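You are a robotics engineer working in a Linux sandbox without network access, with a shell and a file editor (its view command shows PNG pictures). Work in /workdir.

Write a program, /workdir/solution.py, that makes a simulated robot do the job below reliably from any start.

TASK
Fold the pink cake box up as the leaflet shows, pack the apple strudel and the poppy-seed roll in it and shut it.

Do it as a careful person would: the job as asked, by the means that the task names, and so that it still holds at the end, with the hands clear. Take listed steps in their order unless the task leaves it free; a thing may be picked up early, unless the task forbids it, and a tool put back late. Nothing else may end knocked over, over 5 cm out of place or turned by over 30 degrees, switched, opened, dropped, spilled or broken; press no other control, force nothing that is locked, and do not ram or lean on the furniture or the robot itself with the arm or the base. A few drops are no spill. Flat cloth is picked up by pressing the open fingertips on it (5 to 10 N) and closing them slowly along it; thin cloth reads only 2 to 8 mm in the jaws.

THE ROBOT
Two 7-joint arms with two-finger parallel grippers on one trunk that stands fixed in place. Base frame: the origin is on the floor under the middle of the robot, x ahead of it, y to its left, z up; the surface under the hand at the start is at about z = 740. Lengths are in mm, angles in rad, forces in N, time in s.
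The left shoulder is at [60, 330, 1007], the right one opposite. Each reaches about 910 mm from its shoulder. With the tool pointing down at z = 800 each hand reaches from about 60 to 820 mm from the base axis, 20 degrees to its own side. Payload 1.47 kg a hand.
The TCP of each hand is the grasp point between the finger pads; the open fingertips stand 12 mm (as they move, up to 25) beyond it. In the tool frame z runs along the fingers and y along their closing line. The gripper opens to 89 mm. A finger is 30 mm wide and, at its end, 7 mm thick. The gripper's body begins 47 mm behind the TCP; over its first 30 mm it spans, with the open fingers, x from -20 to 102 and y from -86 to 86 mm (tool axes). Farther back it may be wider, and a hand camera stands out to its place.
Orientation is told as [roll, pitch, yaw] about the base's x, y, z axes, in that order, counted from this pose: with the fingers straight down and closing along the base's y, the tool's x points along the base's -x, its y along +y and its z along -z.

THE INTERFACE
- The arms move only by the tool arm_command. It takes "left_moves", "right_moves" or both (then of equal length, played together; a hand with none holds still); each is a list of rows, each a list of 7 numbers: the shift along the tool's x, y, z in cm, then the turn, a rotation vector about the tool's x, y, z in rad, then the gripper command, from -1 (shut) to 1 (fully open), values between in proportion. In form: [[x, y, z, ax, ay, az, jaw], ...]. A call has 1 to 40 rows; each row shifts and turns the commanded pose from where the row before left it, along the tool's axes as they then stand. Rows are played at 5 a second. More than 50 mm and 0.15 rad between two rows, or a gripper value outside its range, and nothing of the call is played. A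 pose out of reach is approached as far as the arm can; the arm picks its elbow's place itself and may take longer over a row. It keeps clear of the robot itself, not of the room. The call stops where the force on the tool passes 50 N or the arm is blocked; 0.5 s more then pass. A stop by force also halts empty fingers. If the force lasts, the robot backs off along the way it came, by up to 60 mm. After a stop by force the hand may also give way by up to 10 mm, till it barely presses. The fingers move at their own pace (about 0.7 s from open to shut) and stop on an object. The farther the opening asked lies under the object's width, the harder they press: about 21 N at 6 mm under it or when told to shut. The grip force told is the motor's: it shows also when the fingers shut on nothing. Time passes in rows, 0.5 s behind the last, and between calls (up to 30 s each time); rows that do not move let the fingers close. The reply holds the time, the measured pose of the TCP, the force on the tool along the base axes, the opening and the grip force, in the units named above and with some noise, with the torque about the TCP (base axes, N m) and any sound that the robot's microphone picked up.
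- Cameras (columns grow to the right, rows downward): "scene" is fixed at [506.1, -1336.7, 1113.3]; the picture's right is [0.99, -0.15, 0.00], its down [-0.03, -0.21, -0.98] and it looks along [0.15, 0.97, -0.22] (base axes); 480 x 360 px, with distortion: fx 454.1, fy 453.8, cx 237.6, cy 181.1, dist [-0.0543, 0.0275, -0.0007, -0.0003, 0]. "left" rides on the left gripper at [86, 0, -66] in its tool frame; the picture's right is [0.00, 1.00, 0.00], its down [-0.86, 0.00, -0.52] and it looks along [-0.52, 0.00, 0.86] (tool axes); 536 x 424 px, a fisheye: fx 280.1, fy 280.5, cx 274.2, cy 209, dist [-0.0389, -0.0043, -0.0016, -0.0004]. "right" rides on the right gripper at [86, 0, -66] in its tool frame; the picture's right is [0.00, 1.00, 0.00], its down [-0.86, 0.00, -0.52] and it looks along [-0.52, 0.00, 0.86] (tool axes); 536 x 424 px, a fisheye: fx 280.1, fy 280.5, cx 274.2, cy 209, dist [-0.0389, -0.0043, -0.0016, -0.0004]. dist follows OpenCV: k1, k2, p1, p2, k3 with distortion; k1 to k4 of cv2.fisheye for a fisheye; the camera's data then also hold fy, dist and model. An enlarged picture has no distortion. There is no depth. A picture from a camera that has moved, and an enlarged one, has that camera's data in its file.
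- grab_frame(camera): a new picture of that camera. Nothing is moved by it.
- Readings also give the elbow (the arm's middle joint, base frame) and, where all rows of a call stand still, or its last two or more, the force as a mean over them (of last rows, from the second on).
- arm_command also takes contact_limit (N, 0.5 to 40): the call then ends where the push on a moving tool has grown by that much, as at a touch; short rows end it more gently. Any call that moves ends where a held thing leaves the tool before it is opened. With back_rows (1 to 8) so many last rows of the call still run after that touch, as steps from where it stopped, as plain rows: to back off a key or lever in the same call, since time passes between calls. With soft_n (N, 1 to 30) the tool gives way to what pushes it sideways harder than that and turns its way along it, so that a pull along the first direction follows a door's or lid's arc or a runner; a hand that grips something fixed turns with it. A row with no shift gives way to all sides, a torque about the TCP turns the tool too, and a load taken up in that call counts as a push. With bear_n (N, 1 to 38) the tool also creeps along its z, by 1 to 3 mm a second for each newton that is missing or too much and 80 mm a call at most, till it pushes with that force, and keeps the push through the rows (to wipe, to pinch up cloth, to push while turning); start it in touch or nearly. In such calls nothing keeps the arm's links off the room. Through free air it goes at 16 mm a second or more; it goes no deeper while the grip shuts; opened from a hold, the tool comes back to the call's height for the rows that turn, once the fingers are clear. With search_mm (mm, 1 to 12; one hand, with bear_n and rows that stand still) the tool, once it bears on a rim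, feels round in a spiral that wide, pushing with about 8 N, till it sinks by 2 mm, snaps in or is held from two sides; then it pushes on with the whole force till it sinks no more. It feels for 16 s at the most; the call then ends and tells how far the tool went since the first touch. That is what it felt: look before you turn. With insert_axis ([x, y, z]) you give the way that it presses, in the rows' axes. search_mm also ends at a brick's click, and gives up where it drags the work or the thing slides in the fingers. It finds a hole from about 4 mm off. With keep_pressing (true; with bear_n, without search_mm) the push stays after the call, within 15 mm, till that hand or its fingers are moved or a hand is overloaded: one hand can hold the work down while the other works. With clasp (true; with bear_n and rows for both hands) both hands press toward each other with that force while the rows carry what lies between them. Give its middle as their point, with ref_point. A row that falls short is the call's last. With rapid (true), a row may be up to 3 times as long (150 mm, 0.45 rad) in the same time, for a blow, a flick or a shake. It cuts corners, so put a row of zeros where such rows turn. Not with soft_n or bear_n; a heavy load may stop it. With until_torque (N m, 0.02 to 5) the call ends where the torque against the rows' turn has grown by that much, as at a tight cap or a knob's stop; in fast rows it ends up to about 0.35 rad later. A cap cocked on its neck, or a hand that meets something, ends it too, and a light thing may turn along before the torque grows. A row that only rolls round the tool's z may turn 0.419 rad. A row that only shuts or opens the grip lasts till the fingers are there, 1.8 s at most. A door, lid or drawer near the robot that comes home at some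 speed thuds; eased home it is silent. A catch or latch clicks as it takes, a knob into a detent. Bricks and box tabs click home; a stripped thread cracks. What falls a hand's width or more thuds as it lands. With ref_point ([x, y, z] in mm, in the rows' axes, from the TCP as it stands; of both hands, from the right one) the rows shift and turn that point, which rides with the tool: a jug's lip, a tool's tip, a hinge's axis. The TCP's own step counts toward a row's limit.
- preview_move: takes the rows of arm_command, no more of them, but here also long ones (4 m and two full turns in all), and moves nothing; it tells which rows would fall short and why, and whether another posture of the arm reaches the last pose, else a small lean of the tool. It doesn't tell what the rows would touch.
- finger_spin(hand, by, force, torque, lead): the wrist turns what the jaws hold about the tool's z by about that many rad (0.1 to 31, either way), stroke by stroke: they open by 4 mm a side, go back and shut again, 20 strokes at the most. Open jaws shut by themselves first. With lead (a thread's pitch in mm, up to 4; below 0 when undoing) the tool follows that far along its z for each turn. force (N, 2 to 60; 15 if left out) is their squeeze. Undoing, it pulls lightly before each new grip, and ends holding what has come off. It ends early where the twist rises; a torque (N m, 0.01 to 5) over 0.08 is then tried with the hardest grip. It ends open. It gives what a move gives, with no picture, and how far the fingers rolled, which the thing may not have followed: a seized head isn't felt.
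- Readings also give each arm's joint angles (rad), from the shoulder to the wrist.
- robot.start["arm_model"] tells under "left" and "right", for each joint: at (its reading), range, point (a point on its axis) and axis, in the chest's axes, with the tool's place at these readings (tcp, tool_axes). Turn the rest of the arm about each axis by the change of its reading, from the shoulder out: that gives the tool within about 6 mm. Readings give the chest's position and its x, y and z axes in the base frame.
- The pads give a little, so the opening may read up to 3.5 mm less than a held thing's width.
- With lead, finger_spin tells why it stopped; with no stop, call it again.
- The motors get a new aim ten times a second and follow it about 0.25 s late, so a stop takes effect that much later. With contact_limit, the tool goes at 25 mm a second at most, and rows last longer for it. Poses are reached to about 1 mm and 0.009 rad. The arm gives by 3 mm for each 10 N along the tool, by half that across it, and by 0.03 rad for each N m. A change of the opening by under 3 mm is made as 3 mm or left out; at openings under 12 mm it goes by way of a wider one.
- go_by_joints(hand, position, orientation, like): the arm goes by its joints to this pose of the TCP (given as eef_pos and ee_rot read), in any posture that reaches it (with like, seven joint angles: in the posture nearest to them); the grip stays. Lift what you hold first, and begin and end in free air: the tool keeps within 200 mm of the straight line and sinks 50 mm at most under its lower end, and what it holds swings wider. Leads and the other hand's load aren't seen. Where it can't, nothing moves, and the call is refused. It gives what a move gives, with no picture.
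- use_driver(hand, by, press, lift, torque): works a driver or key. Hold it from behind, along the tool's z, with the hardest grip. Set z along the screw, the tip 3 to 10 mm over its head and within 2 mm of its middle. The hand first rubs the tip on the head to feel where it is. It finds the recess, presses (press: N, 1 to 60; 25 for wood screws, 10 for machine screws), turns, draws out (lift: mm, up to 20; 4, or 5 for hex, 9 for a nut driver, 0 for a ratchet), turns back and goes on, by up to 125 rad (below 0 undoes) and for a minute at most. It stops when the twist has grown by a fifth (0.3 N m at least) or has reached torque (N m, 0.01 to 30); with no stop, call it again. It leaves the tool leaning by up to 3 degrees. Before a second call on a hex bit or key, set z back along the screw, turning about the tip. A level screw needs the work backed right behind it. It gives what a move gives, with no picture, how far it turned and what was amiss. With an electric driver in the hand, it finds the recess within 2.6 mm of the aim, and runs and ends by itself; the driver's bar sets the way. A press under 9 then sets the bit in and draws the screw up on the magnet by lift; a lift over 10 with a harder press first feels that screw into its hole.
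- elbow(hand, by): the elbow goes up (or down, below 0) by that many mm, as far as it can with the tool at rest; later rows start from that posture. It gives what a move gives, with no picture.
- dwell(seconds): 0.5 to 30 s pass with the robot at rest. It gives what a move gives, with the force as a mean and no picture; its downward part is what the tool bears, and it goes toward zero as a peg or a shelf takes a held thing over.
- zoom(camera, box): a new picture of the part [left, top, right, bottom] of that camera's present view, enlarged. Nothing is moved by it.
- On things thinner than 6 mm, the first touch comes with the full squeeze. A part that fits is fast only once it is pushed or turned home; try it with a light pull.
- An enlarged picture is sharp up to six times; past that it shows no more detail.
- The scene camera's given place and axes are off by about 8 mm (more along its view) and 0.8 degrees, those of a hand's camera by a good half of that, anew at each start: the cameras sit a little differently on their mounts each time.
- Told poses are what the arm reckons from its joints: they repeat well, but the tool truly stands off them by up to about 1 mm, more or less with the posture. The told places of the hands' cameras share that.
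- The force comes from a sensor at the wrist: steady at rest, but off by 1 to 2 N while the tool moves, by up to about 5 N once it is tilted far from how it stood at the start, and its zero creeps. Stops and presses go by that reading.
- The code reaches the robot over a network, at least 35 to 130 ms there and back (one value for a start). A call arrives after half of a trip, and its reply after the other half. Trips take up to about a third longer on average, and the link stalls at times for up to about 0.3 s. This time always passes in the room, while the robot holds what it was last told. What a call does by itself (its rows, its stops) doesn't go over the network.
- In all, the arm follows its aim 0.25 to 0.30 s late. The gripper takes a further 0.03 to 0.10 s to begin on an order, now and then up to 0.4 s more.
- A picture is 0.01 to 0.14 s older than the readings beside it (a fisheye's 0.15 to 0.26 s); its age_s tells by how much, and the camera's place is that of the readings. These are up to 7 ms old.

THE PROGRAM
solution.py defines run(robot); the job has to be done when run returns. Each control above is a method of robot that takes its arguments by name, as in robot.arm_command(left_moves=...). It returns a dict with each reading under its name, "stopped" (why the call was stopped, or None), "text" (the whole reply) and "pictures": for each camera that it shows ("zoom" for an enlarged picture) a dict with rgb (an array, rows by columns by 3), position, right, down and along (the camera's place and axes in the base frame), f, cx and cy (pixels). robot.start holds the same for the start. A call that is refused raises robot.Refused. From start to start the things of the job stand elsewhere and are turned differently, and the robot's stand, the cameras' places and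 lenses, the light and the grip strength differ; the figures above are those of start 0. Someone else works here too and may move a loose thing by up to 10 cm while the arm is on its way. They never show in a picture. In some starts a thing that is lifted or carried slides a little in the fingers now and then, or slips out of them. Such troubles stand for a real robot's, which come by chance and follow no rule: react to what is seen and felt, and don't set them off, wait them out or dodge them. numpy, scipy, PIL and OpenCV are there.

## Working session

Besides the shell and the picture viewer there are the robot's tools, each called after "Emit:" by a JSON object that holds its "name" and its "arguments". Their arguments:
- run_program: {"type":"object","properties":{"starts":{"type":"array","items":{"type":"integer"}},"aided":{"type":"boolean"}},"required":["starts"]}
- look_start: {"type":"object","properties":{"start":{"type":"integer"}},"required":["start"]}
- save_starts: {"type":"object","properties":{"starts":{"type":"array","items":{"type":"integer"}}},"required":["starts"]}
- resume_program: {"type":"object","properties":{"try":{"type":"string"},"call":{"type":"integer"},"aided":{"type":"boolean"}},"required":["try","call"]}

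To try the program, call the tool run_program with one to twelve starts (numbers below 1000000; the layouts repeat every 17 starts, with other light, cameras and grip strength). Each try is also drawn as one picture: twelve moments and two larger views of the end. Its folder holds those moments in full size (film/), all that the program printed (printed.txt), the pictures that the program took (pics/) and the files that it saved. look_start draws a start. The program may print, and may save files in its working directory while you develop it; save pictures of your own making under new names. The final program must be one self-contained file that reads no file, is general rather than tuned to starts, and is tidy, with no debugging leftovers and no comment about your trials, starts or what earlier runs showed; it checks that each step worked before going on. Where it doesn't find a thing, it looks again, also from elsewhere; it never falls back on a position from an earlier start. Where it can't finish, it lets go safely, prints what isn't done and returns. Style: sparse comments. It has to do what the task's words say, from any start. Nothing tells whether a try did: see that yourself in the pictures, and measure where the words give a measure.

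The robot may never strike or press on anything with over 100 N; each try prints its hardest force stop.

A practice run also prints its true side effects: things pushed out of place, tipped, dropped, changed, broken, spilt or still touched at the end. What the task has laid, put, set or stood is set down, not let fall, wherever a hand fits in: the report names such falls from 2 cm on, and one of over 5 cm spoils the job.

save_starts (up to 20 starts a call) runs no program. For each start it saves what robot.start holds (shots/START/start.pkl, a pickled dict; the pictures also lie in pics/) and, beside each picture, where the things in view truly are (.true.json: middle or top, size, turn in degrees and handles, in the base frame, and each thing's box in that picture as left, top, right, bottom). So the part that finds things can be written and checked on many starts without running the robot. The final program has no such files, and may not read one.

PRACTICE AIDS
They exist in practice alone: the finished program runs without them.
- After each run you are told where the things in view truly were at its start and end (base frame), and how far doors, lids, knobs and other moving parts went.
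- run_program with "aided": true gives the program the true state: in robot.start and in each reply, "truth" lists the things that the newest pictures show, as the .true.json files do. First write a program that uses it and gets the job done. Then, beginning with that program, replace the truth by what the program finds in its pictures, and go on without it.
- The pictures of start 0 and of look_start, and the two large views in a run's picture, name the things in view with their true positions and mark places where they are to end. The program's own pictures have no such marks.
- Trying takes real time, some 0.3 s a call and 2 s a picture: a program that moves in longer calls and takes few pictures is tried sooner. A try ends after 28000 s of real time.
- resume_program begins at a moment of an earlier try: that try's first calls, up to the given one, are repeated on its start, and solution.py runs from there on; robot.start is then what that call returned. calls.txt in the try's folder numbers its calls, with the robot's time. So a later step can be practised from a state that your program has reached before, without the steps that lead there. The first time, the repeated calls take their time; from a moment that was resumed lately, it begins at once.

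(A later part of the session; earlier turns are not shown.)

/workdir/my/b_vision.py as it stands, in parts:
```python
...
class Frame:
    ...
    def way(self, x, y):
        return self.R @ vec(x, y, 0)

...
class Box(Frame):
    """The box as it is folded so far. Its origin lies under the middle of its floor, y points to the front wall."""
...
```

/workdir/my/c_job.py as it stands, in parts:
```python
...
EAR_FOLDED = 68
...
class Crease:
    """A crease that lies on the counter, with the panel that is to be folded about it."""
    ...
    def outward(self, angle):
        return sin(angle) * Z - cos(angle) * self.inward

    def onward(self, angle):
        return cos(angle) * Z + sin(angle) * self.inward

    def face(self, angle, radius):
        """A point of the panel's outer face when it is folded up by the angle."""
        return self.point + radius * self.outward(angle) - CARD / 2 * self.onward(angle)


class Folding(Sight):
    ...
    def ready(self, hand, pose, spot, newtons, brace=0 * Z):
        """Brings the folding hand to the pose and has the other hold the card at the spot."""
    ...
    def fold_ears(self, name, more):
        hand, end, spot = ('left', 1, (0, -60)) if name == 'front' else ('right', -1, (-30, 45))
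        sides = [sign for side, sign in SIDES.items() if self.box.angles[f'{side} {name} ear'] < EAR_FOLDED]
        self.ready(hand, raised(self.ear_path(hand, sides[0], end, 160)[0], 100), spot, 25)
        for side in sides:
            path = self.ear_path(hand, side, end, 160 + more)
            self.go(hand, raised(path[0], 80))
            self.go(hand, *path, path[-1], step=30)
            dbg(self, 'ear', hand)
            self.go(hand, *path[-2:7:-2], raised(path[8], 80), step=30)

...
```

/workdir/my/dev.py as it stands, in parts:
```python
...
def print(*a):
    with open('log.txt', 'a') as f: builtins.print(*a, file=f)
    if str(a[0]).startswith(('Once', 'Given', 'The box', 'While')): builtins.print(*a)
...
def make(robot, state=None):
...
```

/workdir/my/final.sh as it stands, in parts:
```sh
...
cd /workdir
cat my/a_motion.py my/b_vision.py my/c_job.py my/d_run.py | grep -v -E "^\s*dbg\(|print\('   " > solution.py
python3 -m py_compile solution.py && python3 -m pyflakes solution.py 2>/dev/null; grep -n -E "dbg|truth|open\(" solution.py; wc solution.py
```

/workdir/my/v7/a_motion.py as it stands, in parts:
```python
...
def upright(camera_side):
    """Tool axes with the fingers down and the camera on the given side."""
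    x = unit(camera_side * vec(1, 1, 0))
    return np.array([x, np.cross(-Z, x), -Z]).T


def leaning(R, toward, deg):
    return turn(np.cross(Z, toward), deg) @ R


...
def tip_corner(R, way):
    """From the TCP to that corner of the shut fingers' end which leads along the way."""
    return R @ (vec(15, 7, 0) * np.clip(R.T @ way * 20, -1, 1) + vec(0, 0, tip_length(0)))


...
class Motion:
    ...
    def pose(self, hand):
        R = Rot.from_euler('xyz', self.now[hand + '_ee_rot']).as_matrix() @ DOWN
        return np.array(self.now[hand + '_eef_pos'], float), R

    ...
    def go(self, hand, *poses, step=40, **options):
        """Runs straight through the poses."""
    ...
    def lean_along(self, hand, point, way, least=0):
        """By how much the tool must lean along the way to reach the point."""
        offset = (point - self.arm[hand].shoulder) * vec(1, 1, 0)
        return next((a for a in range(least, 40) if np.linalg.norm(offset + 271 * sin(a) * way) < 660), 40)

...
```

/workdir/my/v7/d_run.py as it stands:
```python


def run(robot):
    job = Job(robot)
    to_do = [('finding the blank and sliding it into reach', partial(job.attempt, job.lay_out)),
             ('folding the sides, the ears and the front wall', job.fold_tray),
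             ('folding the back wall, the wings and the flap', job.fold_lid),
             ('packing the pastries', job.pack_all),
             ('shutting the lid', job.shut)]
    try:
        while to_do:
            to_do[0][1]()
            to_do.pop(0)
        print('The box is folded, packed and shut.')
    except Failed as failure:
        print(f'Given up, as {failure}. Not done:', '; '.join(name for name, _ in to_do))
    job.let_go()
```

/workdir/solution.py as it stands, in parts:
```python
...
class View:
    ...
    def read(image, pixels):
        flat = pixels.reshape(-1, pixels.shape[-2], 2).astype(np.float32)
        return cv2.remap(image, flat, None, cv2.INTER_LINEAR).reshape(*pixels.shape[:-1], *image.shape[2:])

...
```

Emit:
{"name": "resume_program", "arguments": {"try": "098_start215", "call": 272, "aided": true}}

```text
start 215: the program ran to its end; ended at 541 s after 1 calls; force stops 0; side effects: cake box lid is still touched; cake box right dust is still touched; picture: runs/102_start215/film.png
truly, at the start (base frame, mm): pink cake box middle [560.0, -107.0, 741.0], turned 157.0 degrees; apple strudel middle [594.0, 257.0, 769.0], turned 1.0 degrees; pink cake box inside top [560.0, -109.0, 743.0], turned 157.0 degrees; poppy-seed roll middle [678.0, 259.0, 769.0], turned 1.0 degrees; cooling board middle [636.0, 258.0, 747.0], turned 1.0 degrees; pink cake box right front ear middle [501.0, 50.0, 741.0], turned to -0.0 degrees (shut 90.0, open 0.0); pink cake box right side middle [454.0, -63.0, 741.0], turned to 0.0 degrees (shut 90.0, open 0.0); pink cake box right back ear middle [407.0, -174.0, 741.0], turned to 0.0 degrees (shut 90.0, open 0.0); pink cake box inner wall middle [628.0, 54.0, 741.0], turned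 to 0.0 degrees (shut 90.0, open 0.0); pink cake box back wall middle [514.0, -219.0, 741.0], turned to -0.0 degrees (shut 90.0, open 0.0); pink cake box wall top middle [618.0, 29.0, 741.0], turned to -0.0 degrees (shut 90.0, open 0.0); pink cake box right lid wing middle [370.0, -287.0, 741.0], turned to 0.0 degrees (shut 90.0, open 0.0); pink cake box front wall middle [607.0, 4.0, 741.0], turned to -0.0 degrees (shut 90.0, open 0.0); pink cake box lid middle [469.0, -325.0, 741.0], turned to 0.0 degrees (shut 90.0, open 0.0); pink cake box left side middle [667.0, -152.0, 741.0], turned to 0.0 degrees (shut 90.0, open 0.0); pink cake box left back ear middle [620.0, -263.0, 741.0], turned to 0.0 degrees (shut 90.0, open 0.0)
truly, at the end (base frame, mm): pink cake box middle [535.0, -143.0, 794.0], turned 180.0 degrees; pink cake box inside top [535.0, -145.0, 795.0], turned 180.0 degrees; poppy-seed roll middle [678.0, 259.0, 769.0], turned 1.0 degrees; pink cake box lid middle [533.0, -364.0, 741.0], turned to 0.0 degrees (shut 90.0, open 0.0); pink cake box right lid wing middle [428.0, -366.0, 742.0], turned to 0.3 degrees (shut 90.0, open 0.0); pink cake box left lid wing middle [639.0, -368.0, 742.0], turned to 0.3 degrees (shut 90.0, open 0.0); pink cake box right back ear middle [470.0, -235.0, 762.0], turned to 85.4 degrees (shut 90.0, open 0.0); pink cake box back wall middle [534.0, -248.0, 741.0], turned to 33.2 degrees (shut 90.0, open 0.0); pink cake box left back ear middle [599.0, -236.0, 762.0], turned to 85.5 degrees (shut 90.0, open 0.0); pink cake box lid flap middle [533.0, -475.0, 742.0], turned to 0.2 degrees (shut 90.0, open 0.0); pink cake box right side middle [444.0, -156.0, 815.0], turned to 90.1 degrees (shut 90.0, open 0.0); pink cake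 box left side middle [626.0, -157.0, 815.0], turned to 90.2 degrees (shut 90.0, open 0.0); pink cake box wall top middle [536.0, -91.0, 886.0], turned to 93.6 degrees (shut 90.0, open 0.0); pink cake box inner wall middle [536.0, -81.0, 864.0], turned to 85.5 degrees (shut 90.0, open 0.0); cake box leaflet middle [888.0, -181.0, 873.0], turned -76.0 degrees; pudding basin middle [930.0, -610.0, 789.0], turned -90.0 degrees
truly, parts that move: pink cake box right front ear turns from 90 (shut) to 0 (open) degrees: -0 at the start, -68.6 to 163.2 on the way, 89.6 at the end; pink cake box right side turns from 90 (shut) to 0 (open) degrees: 0 at the start, 0 to 157.8 on the way, 90.1 at the end; pink cake box right back ear turns from 90 (shut) to 0 (open) degrees: 0 at the start, -68.6 to 164.4 on the way, 85.4 at the end; pink cake box inner wall turns from 90 (shut) to 0 (open) degrees: 0 at the start, 0 to 109.6 on the way, 85.5 at the end; pink cake box back wall turns from 90 (shut) to 0 (open) degrees: -0 at the start, -0.1 to 90.5 on the way, 33.2 at the end; pink cake box wall top turns from 90 (shut) to 0 (open) degrees: -0 at the start, -0 to 97.9 on the way, 93.6 at the end; pink cake box right lid wing turns from 90 (shut) to 0 (open) degrees: 0 at the start, 0 to 0.5 on the way, 0.3 at the end; pink cake box front wall turns from 90 (shut) to 0 (open) degrees: -0 at the start, -0.1 to 90.7 on the way, 89.4 at the end
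['left_eef_pos: [402.7, -328.9, 768.5]', 'left_ee_rot: [0.119, 0.693, 1.644]', 'left_ft_force: [-16.4, 1.4, 5.9]', 'left_joint angles: [0.85, 0.956, 0.276, 1.426, 0.775, 0.321, -1.278]', 'right_eef_pos: [572.5, -354.3, 770.6]', 'right_ft_force: [6.5, 0.9, 24.6]']
[('lid', 0.0, [533.0, -364.0, 741.0], None), ('right lid wing', 0.3, [428.0, -366.0, 742.0], None), ('left lid wing', 0.3, [639.0, -368.0, 742.0], None), ('lid flap', 0.2, [533.0, -475.0, 742.0], None)]
```

```bash
cd /workdir; cat <<'E' | my/build.sh
def run(robot):
    self = job = make(robot)
    box = job.box = Box(534, -128, -0.3)
    inward, ahead = box.way(1, 0), box.way(0, 1)
    R = leaning(leaning(upright(-ahead), ahead, self.lean_along('left', box.at(-40, -212, 0), ahead, 20)), inward, 5)
    crease = Crease(box.at(-87, -205, 0), inward, 39); push, moment, hand = 15, 255, 'left'
    corner, length = tip_corner(R, crease.inward - 2 * Z), crease.length
    at = partial(self.tip_at, hand, R, corner)
    def pry(a, share=1.0, bearing=0.0):
        force = share * (push * crease.outward(a) - min(a / 12, 1) * moment / length * crease.onward(a))
        return at(crease.face(a, length - share * push / 5), force + bearing * Z)
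    job.aim['left'] = pry(0, 1, 4)
    def show(a):
        p, tool = job.pose(hand); c = p + tool @ R.T @ corner - crease.point; F = job.force(hand)
        r = robot.grab_frame(camera='left'); w = [x['now'] for x in r['truth'] if x['name'].endswith('right lid wing')]
        builtins.print(a, 'tip', c, 'angle', round(np.degrees(np.arctan2(c[2], -c[0])), 1), 'r', round(np.hypot(c[0], c[2]), 1), 'F', F, 'out', round(F @ crease.outward(a), 1), 'on', round(F @ crease.onward(a), 1), w, np.round(job.now['left_joint angles'], 2).tolist()[4:], np.round(np.degrees(Rot.from_matrix(tool @ R.T).as_rotvec()), 1))
    show(0)
    for group in ((0, 4, 8), (12, 17), (23, 30), (38, 46), (54, 62)):
        job.go(hand, *[pry(a) for a in group]); show(group[-1])
E
```

```text
(no output)
```

Emit:
{"name": "resume_program", "arguments": {"try": "098_start215", "call": 272, "aided": true}}

```text
start 215: the program ran to its end; ended at 549 s after 11 calls; force stops 0; side effects: cake box lid is still touched; picture: runs/103_start215/film.png
truly, at the start (base frame, mm): pink cake box middle [560.0, -107.0, 741.0], turned 157.0 degrees; apple strudel middle [594.0, 257.0, 769.0], turned 1.0 degrees; pink cake box inside top [560.0, -109.0, 743.0], turned 157.0 degrees; poppy-seed roll middle [678.0, 259.0, 769.0], turned 1.0 degrees; cooling board middle [636.0, 258.0, 747.0], turned 1.0 degrees; pink cake box right front ear middle [501.0, 50.0, 741.0], turned to -0.0 degrees (shut 90.0, open 0.0); pink cake box right side middle [454.0, -63.0, 741.0], turned to 0.0 degrees (shut 90.0, open 0.0); pink cake box right back ear middle [407.0, -174.0, 741.0], turned to 0.0 degrees (shut 90.0, open 0.0); pink cake box inner wall middle [628.0, 54.0, 741.0], turned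 to 0.0 degrees (shut 90.0, open 0.0); pink cake box back wall middle [514.0, -219.0, 741.0], turned to -0.0 degrees (shut 90.0, open 0.0); pink cake box wall top middle [618.0, 29.0, 741.0], turned to -0.0 degrees (shut 90.0, open 0.0); pink cake box right lid wing middle [370.0, -287.0, 741.0], turned to 0.0 degrees (shut 90.0, open 0.0); pink cake box front wall middle [607.0, 4.0, 741.0], turned to -0.0 degrees (shut 90.0, open 0.0); pink cake box lid middle [469.0, -325.0, 741.0], turned to 0.0 degrees (shut 90.0, open 0.0); pink cake box left side middle [667.0, -152.0, 741.0], turned to 0.0 degrees (shut 90.0, open 0.0); pink cake box left back ear middle [620.0, -263.0, 741.0], turned to 0.0 degrees (shut 90.0, open 0.0)
truly, at the end (base frame, mm): pink cake box middle [537.0, -143.0, 794.0], turned 179.0 degrees; pink cake box lid middle [534.0, -363.0, 741.0], turned to 0.0 degrees (shut 90.0, open 0.0); pink cake box right lid wing middle [428.0, -365.0, 743.0], turned to 3.7 degrees (shut 90.0, open 0.0); pink cake box left lid wing middle [640.0, -368.0, 742.0], turned to 0.3 degrees (shut 90.0, open 0.0); pink cake box right back ear middle [471.0, -234.0, 762.0], turned to 85.4 degrees (shut 90.0, open 0.0); pink cake box back wall middle [536.0, -248.0, 741.0], turned to 33.1 degrees (shut 90.0, open 0.0); pink cake box left back ear middle [601.0, -236.0, 762.0], turned to 85.5 degrees (shut 90.0, open 0.0); pink cake box lid flap middle [533.0, -474.0, 742.0], turned to 0.2 degrees (shut 90.0, open 0.0); pink cake box right side middle [446.0, -154.0, 815.0], turned to 90.1 degrees (shut 90.0, open 0.0); pink cake box left side middle [629.0, -157.0, 815.0], turned to 90.1 degrees (shut 90.0, open 0.0); pink cake box wall top middle [538.0, -90.0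, 886.0], turned to 93.6 degrees (shut 90.0, open 0.0); pink cake box inner wall middle [538.0, -81.0, 864.0], turned to 85.6 degrees (shut 90.0, open 0.0); cake box leaflet middle [888.0, -181.0, 873.0], turned -76.0 degrees; pudding basin middle [930.0, -610.0, 789.0], turned -90.0 degrees
truly, parts that move: pink cake box right front ear turns from 90 (shut) to 0 (open) degrees: -0 at the start, -0 to -0 on the way, -0 at the end; pink cake box right side turns from 90 (shut) to 0 (open) degrees: 0 at the start, 0 to 90.1 on the way, 90.1 at the end; pink cake box right back ear turns from 90 (shut) to 0 (open) degrees: 0 at the start, 0 to 85.4 on the way, 85.4 at the end; pink cake box inner wall turns from 90 (shut) to 0 (open) degrees: 0 at the start, 0 to 85.6 on the way, 85.6 at the end; pink cake box back wall turns from 90 (shut) to 0 (open) degrees: -0 at the start, -0 to 33.2 on the way, 33.1 at the end; pink cake box wall top turns from 90 (shut) to 0 (open) degrees: -0 at the start, -0 to 93.6 on the way, 93.6 at the end; pink cake box right lid wing turns from 90 (shut) to 0 (open) degrees: 0 at the start, 0 to 18.9 on the way, 3.7 at the end; pink cake box front wall turns from 90 (shut) to 0 (open) degrees: -0 at the start, -0 to -0 on the way, -0 at the end
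0 tip [-38.9  -0.5  -1.8] angle -2.7 r 38.9 F [-16.4   1.4   5.9] out 16.4 on 5.9 [0.3] [0.78, 0.32, -1.28] [0.1 0.2 0.1]
8 tip [-38.3  -0.4   2. ] angle 3.0 r 38.3 F [-15.5  -1.4  -1. ] out 15.2 on -3.1 [5.9] [0.78, 0.32, -1.27] [-0.1  0.3  0.6]
17 tip [-37.3  -0.6   6.7] angle 10.1 r 37.9 F [-15.6  -0.5  -1.8] out 14.4 on -6.3 [12.7] [0.77, 0.33, -1.26] [-0.   0.5  0.4]
30 tip [-34.2   0.7  10.8] angle 17.5 r 35.8 F [-16.2   0.5  -1.4] out 13.3 on -9.3 [18.9] [0.76, 0.34, -1.25] [0.3 0.3 0.3]
46 tip [-13.3   4.6  21.8] angle 58.5 r 25.5 F [-0.4 -0.2 -0.2] out 0.1 on -0.4 [3.7] [0.75, 0.36, -1.24] [ 0.2 -0.9  1.3]
62 tip [-8.6  5.3 24.2] angle 70.4 r 25.7 F [-0.5  0.2  0. ] out 0.2 on -0.4 [3.7] [0.74, 0.38, -1.22] [ 0.4 -0.4  1.3]
```

```bash
cd /workdir; python3 - <<'E'
s=open('solution.py').read()
s=s.replace("""    show(0)
    for group in ((0, 4, 8), (12, 17), (23, 30), (38, 46), (54, 62)):""","""    show(0)
    push = 18
    for group in ((0, 0, 4, 8), (12, 17), (23, 30), (38, 46), (54, 62)):""")
open('solution.py','w').write(s)
E
```

```text
(no output)
```

Emit:
{"name": "resume_program", "arguments": {"try": "098_start215", "call": 272, "aided": true}}

```text
start 215: the program ran to its end; ended at 548 s after 11 calls; force stops 0; side effects: cake box lid is still touched; cake box right dust is still touched; picture: runs/104_start215/film.png
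truly, at the start (base frame, mm): pink cake box middle [560.0, -107.0, 741.0], turned 157.0 degrees; apple strudel middle [594.0, 257.0, 769.0], turned 1.0 degrees; pink cake box inside top [560.0, -109.0, 743.0], turned 157.0 degrees; poppy-seed roll middle [678.0, 259.0, 769.0], turned 1.0 degrees; cooling board middle [636.0, 258.0, 747.0], turned 1.0 degrees; pink cake box right front ear middle [501.0, 50.0, 741.0], turned to -0.0 degrees (shut 90.0, open 0.0); pink cake box right side middle [454.0, -63.0, 741.0], turned to 0.0 degrees (shut 90.0, open 0.0); pink cake box right back ear middle [407.0, -174.0, 741.0], turned to 0.0 degrees (shut 90.0, open 0.0); pink cake box inner wall middle [628.0, 54.0, 741.0], turned to 0.0 degrees (shut 90.0, open 0.0); pink cake box back wall middle [514.0, -219.0, 741.0], turned to -0.0 degrees (shut 90.0, open 0.0); pink cake box wall top middle [618.0, 29.0, 741.0], turned to -0.0 degrees (shut 90.0, open 0.0); pink cake box right lid wing middle [370.0, -287.0, 741.0], turned to 0.0 degrees (shut 90.0, open 0.0); pink cake box front wall middle [607.0, 4.0, 741.0], turned to -0.0 degrees (shut 90.0, open 0.0); pink cake box lid middle [469.0, -325.0, 741.0], turned to 0.0 degrees (shut 90.0, open 0.0); pink cake box left side middle [667.0, -152.0, 741.0], turned to 0.0 degrees (shut 90.0, open 0.0); pink cake box left back ear middle [620.0, -263.0, 741.0], turned to 0.0 degrees (shut 90.0, open 0.0)
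truly, at the end (base frame, mm): pink cake box middle [539.0, -142.0, 794.0], turned 179.0 degrees; poppy-seed roll middle [678.0, 259.0, 769.0], turned 1.0 degrees; pink cake box lid middle [535.0, -363.0, 741.0], turned to 0.1 degrees (shut 90.0, open 0.0); pink cake box right lid wing middle [433.0, -364.0, 753.0], turned to 38.8 degrees (shut 90.0, open 0.0); pink cake box left lid wing middle [641.0, -368.0, 742.0], turned to 0.3 degrees (shut 90.0, open 0.0); pink cake box right back ear middle [473.0, -234.0, 762.0], turned to 85.4 degrees (shut 90.0, open 0.0); pink cake box back wall middle [537.0, -247.0, 741.0], turned to 33.1 degrees (shut 90.0, open 0.0); pink cake box left back ear middle [602.0, -236.0, 762.0], turned to 85.5 degrees (shut 90.0, open 0.0); pink cake box lid flap middle [533.0, -474.0, 741.0], turned to 0.2 degrees (shut 90.0, open 0.0); pink cake box right side middle [447.0, -154.0, 815.0], turned to 90.1 degrees (shut 90.0, open 0.0); pink cake box left side middle [630.0, -157.0, 815.0], turned to 90.1 degrees (shut 90.0, open 0.0); pink cake box wall top middle [540.0, -90.0, 886.0], turned to 93.6 degrees (shut 90.0, open 0.0); pink cake box inner wall middle [540.0, -81.0, 864.0], turned to 85.6 degrees (shut 90.0, open 0.0); cake box leaflet middle [888.0, -181.0, 873.0], turned -76.0 degrees; pudding basin middle [930.0, -610.0, 789.0], turned -90.0 degrees
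truly, parts that move: pink cake box right front ear turns from 90 (shut) to 0 (open) degrees: -0 at the start, -0 to -0 on the way, -0 at the end; pink cake box right side turns from 90 (shut) to 0 (open) degrees: 0 at the start, 0 to 90.1 on the way, 90.1 at the end; pink cake box right back ear turns from 90 (shut) to 0 (open) degrees: 0 at the start, 0 to 85.4 on the way, 85.4 at the end; pink cake box inner wall turns from 90 (shut) to 0 (open) degrees: 0 at the start, 0 to 85.6 on the way, 85.6 at the end; pink cake box back wall turns from 90 (shut) to 0 (open) degrees: -0 at the start, -0 to 33.2 on the way, 33.1 at the end; pink cake box wall top turns from 90 (shut) to 0 (open) degrees: -0 at the start, -0 to 93.6 on the way, 93.6 at the end; pink cake box right lid wing turns from 90 (shut) to 0 (open) degrees: 0 at the start, 0 to 38.8 on the way, 38.8 at the end; pink cake box front wall turns from 90 (shut) to 0 (open) degrees: -0 at the start, -0 to -0 on the way, -0 at the end
0 tip [-38.9  -0.5  -1.8] angle -2.7 r 38.9 F [-16.4   1.4   5.9] out 16.4 on 5.9 [0.3] [0.78, 0.32, -1.28] [0.1 0.2 0.1]
8 tip [-37.3   0.1   1.8] angle 2.7 r 37.4 F [-17.6  -0.7  -0.5] out 17.4 on -2.9 [5.6] [0.77, 0.33, -1.27] [0.2 0.4 0.4]
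17 tip [-36.5   0.4   6. ] angle 9.4 r 37.0 F [-18.5   0.5  -1.2] out 17.3 on -6.6 [11.7] [0.76, 0.34, -1.25] [0.2 0.5 0.3]
30 tip [-33.5   1.2  10. ] angle 16.7 r 34.9 F [-17.4  -0.7  -1.3] out 14.4 on -9.8 [18.4] [0.76, 0.34, -1.25] [0.3 0.3 0.4]
46 tip [-30.5   1.2  16.9] angle 29.1 r 34.9 F [-18.4   0.6   2.8] out 14.8 on -11.3 [28.9] [0.75, 0.37, -1.24] [0.4 0.3 0.1]
62 tip [-26.6   1.1  22.3] angle 40.0 r 34.7 F [-21.    5.3   8.3] out 17.2 on -14.7 [38.6] [0.73, 0.4, -1.22] [ 0.9  0.8 -0.1]
```

```bash
cd /workdir; python3 - <<'E'
s=open('solution.py').read()
s=s.replace("""    for group in ((0, 0, 4, 8), (12, 17), (23, 30), (38, 46), (54, 62)):
        job.go(hand, *[pry(a) for a in group]); show(group[-1])""","""    old = pry
    def pry(a):
        nonlocal push
        push = np.interp(a, (38, 62), (18, 14))
        return old(a)
    for group in ((0, 0, 4, 8, 12, 17, 23, 30, 38), (46, 54), (62,), (68,), (74,)):
        job.go(hand, *[pry(a) for a in group]); show(group[-1])""")
open('solution.py','w').write(s)
E
```

```text
(no output)
```

Emit:
{"name": "resume_program", "arguments": {"try": "098_start215", "call": 272, "aided": true}}

```text
start 215: the program ran to its end; ended at 549 s after 11 calls; force stops 0; side effects: cake box lid is still touched; picture: runs/105_start215/film.png
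truly, at the start (base frame, mm): pink cake box middle [560.0, -107.0, 741.0], turned 157.0 degrees; apple strudel middle [594.0, 257.0, 769.0], turned 1.0 degrees; pink cake box inside top [560.0, -109.0, 743.0], turned 157.0 degrees; poppy-seed roll middle [678.0, 259.0, 769.0], turned 1.0 degrees; cooling board middle [636.0, 258.0, 747.0], turned 1.0 degrees; pink cake box right front ear middle [501.0, 50.0, 741.0], turned to -0.0 degrees (shut 90.0, open 0.0); pink cake box right side middle [454.0, -63.0, 741.0], turned to 0.0 degrees (shut 90.0, open 0.0); pink cake box right back ear middle [407.0, -174.0, 741.0], turned to 0.0 degrees (shut 90.0, open 0.0); pink cake box inner wall middle [628.0, 54.0, 741.0], turned to 0.0 degrees (shut 90.0, open 0.0); pink cake box back wall middle [514.0, -219.0, 741.0], turned to -0.0 degrees (shut 90.0, open 0.0); pink cake box wall top middle [618.0, 29.0, 741.0], turned to -0.0 degrees (shut 90.0, open 0.0); pink cake box right lid wing middle [370.0, -287.0, 741.0], turned to 0.0 degrees (shut 90.0, open 0.0); pink cake box front wall middle [607.0, 4.0, 741.0], turned to -0.0 degrees (shut 90.0, open 0.0); pink cake box lid middle [469.0, -325.0, 741.0], turned to 0.0 degrees (shut 90.0, open 0.0); pink cake box left side middle [667.0, -152.0, 741.0], turned to 0.0 degrees (shut 90.0, open 0.0); pink cake box left back ear middle [620.0, -263.0, 741.0], turned to 0.0 degrees (shut 90.0, open 0.0)
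truly, at the end (base frame, mm): pink cake box middle [539.0, -142.0, 794.0], turned 179.0 degrees; pink cake box lid middle [535.0, -363.0, 741.0], turned to 0.0 degrees (shut 90.0, open 0.0); pink cake box right lid wing middle [429.0, -364.0, 743.0], turned to 5.6 degrees (shut 90.0, open 0.0); pink cake box left lid wing middle [641.0, -368.0, 742.0], turned to 0.3 degrees (shut 90.0, open 0.0); pink cake box right back ear middle [473.0, -234.0, 762.0], turned to 85.4 degrees (shut 90.0, open 0.0); pink cake box back wall middle [537.0, -247.0, 741.0], turned to 33.1 degrees (shut 90.0, open 0.0); pink cake box left back ear middle [602.0, -236.0, 762.0], turned to 85.5 degrees (shut 90.0, open 0.0); pink cake box lid flap middle [533.0, -474.0, 742.0], turned to 0.2 degrees (shut 90.0, open 0.0); pink cake box right side middle [447.0, -154.0, 815.0], turned to 90.1 degrees (shut 90.0, open 0.0); pink cake box left side middle [630.0, -157.0, 815.0], turned to 90.1 degrees (shut 90.0, open 0.0); pink cake box wall top middle [540.0, -90.0, 886.0], turned to 93.6 degrees (shut 90.0, open 0.0); pink cake box inner wall middle [540.0, -80.0, 864.0], turned to 85.6 degrees (shut 90.0, open 0.0); cake box leaflet middle [888.0, -181.0, 873.0], turned -76.0 degrees; pudding basin middle [930.0, -610.0, 789.0], turned -90.0 degrees
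truly, parts that move: pink cake box right front ear turns from 90 (shut) to 0 (open) degrees: -0 at the start, -0 to -0 on the way, -0 at the end; pink cake box right side turns from 90 (shut) to 0 (open) degrees: 0 at the start, 0 to 90.1 on the way, 90.1 at the end; pink cake box right back ear turns from 90 (shut) to 0 (open) degrees: 0 at the start, 0 to 85.4 on the way, 85.4 at the end; pink cake box inner wall turns from 90 (shut) to 0 (open) degrees: 0 at the start, 0 to 85.6 on the way, 85.6 at the end; pink cake box back wall turns from 90 (shut) to 0 (open) degrees: -0 at the start, -0 to 33.2 on the way, 33.1 at the end; pink cake box wall top turns from 90 (shut) to 0 (open) degrees: -0 at the start, -0 to 93.6 on the way, 93.6 at the end; pink cake box right lid wing turns from 90 (shut) to 0 (open) degrees: 0 at the start, 0 to 22.7 on the way, 5.6 at the end; pink cake box front wall turns from 90 (shut) to 0 (open) degrees: -0 at the start, -0 to -0 on the way, -0 at the end
0 tip [-38.9  -0.5  -1.8] angle -2.7 r 38.9 F [-16.4   1.4   5.9] out 16.4 on 5.9 [0.3] [0.78, 0.32, -1.28] [0.1 0.2 0.1]
38 tip [-31.9   1.5  13.1] angle 22.3 r 34.5 F [-18.5   1.1   0.4] out 14.8 on -11.1 [22.7] [0.76, 0.35, -1.25] [0.3 0.3 0.4]
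54 tip [-9.7  6.5 21.7] angle 66.0 r 23.8 F [-0.8 -0.5 -0.5] out 0.1 on -0.9 [5.6] [0.74, 0.37, -1.23] [ 0.6 -0.9  1.3]
62 tip [-9.   5.6 24.2] angle 69.6 r 25.8 F [-0.6 -0.1  0. ] out 0.3 on -0.5 [5.6] [0.74, 0.38, -1.22] [ 0.6 -0.9  1.3]
68 tip [-6.3  5.1 25.6] angle 76.1 r 26.4 F [-0.4  0.1 -0.3] out -0.1 on -0.5 [5.6] [0.72, 0.41, -1.21] [ 0.8 -0.5  0.8]
74 tip [-4.8  4.2 25.7] angle 79.3 r 26.1 F [-0.7  0.1  0. ] out 0.2 on -0.7 [5.6] [0.72, 0.41, -1.21] [ 0.8 -0.5  0.8]
```

```bash
cd /workdir; python3 - <<'E'
p='my/c_job.py'; s=open(p).read()
old="""< EAR_FOLDED]
        self.ready(hand,"""
assert old in s
s=s.replace(old,"""< EAR_FOLDED]
        if not sides:
            return
        self.ready(hand,""")
open(p,'w').write(s)
p='my/d_run.py'; s=open(p).read()
s=s.replace("except Failed as failure:","except Exception as failure:")
open(p,'w').write(s)
E
my/final.sh; diff my/solution_v7.py solution.py; grep -n "#" solution.py; grep -n "print(" solution.py; awk 'length>150' solution.py | wc -l
python3 - <<'E'
import ast,re
src=open('/workdir/solution.py').read(); t=ast.parse(src)
names=[n.name for n in ast.walk(t) if isinstance(n,(ast.FunctionDef,ast.ClassDef))]+[x.id for n in t.body if isinstance(n,ast.Assign) for x in ast.walk(n.targets[0]) if isinstance(x,ast.Name)]
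print('used once only:',[n for n in set(names) if len(re.findall(r'\b'+n+r'\b',src))<2])
E
mkdir -p my/v8; cp my/a_motion.py my/b_vision.py my/c_job.py my/d_run.py my/v8/; cp solution.py my/solution_v8.py
```

```text
 1379  8346 67446 solution.py
920a921,922
>         if not sides:
>             return
995,997c997,999
<         go(*[straddle(84, 8, 104)] * 3, straddle(84, 65, 104), *[straddle(92, 65)] * 3)
<         go(straddle(92, 53), *[straddle(92, 50, force=f * Z) for f in (10, 20, 28, 28, 28)])
<         go(straddle(92, 53), straddle(92, 130))
---
>         go(*[straddle(84, 8, 104)] * 3, straddle(84, 65, 104), *[straddle(95, 65)] * 3)
>         go(straddle(95, 53), *[straddle(95, 50, force=f * Z) for f in (10, 20, 28, 28, 28)])
>         go(straddle(95, 53), straddle(95, 130))
1375c1377
<     except Failed as failure:
---
>     except Exception as failure:
679:                    # It has left its place, and only a second view tells what it lies on now.
981:            # Rising as they close, the fingers ease the tabs over the floor.
1197:                # Fingers that lean sideways cannot lift it, but they can draw it nearer.
1289:        # A panel that ends flush with the counter gives the fingers no purchase: it must overhang or lie well inside.
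1263:                print('Once more:', upset)
1283:                print('Once more:', upset)
1362:                print('While drawing back:', upset)
1376:        print('The box is folded, packed and shut.')
1378:        print(f'Given up, as {failure}. Not done:', '; '.join(name for name, _ in to_do))
0
used once only: []
```

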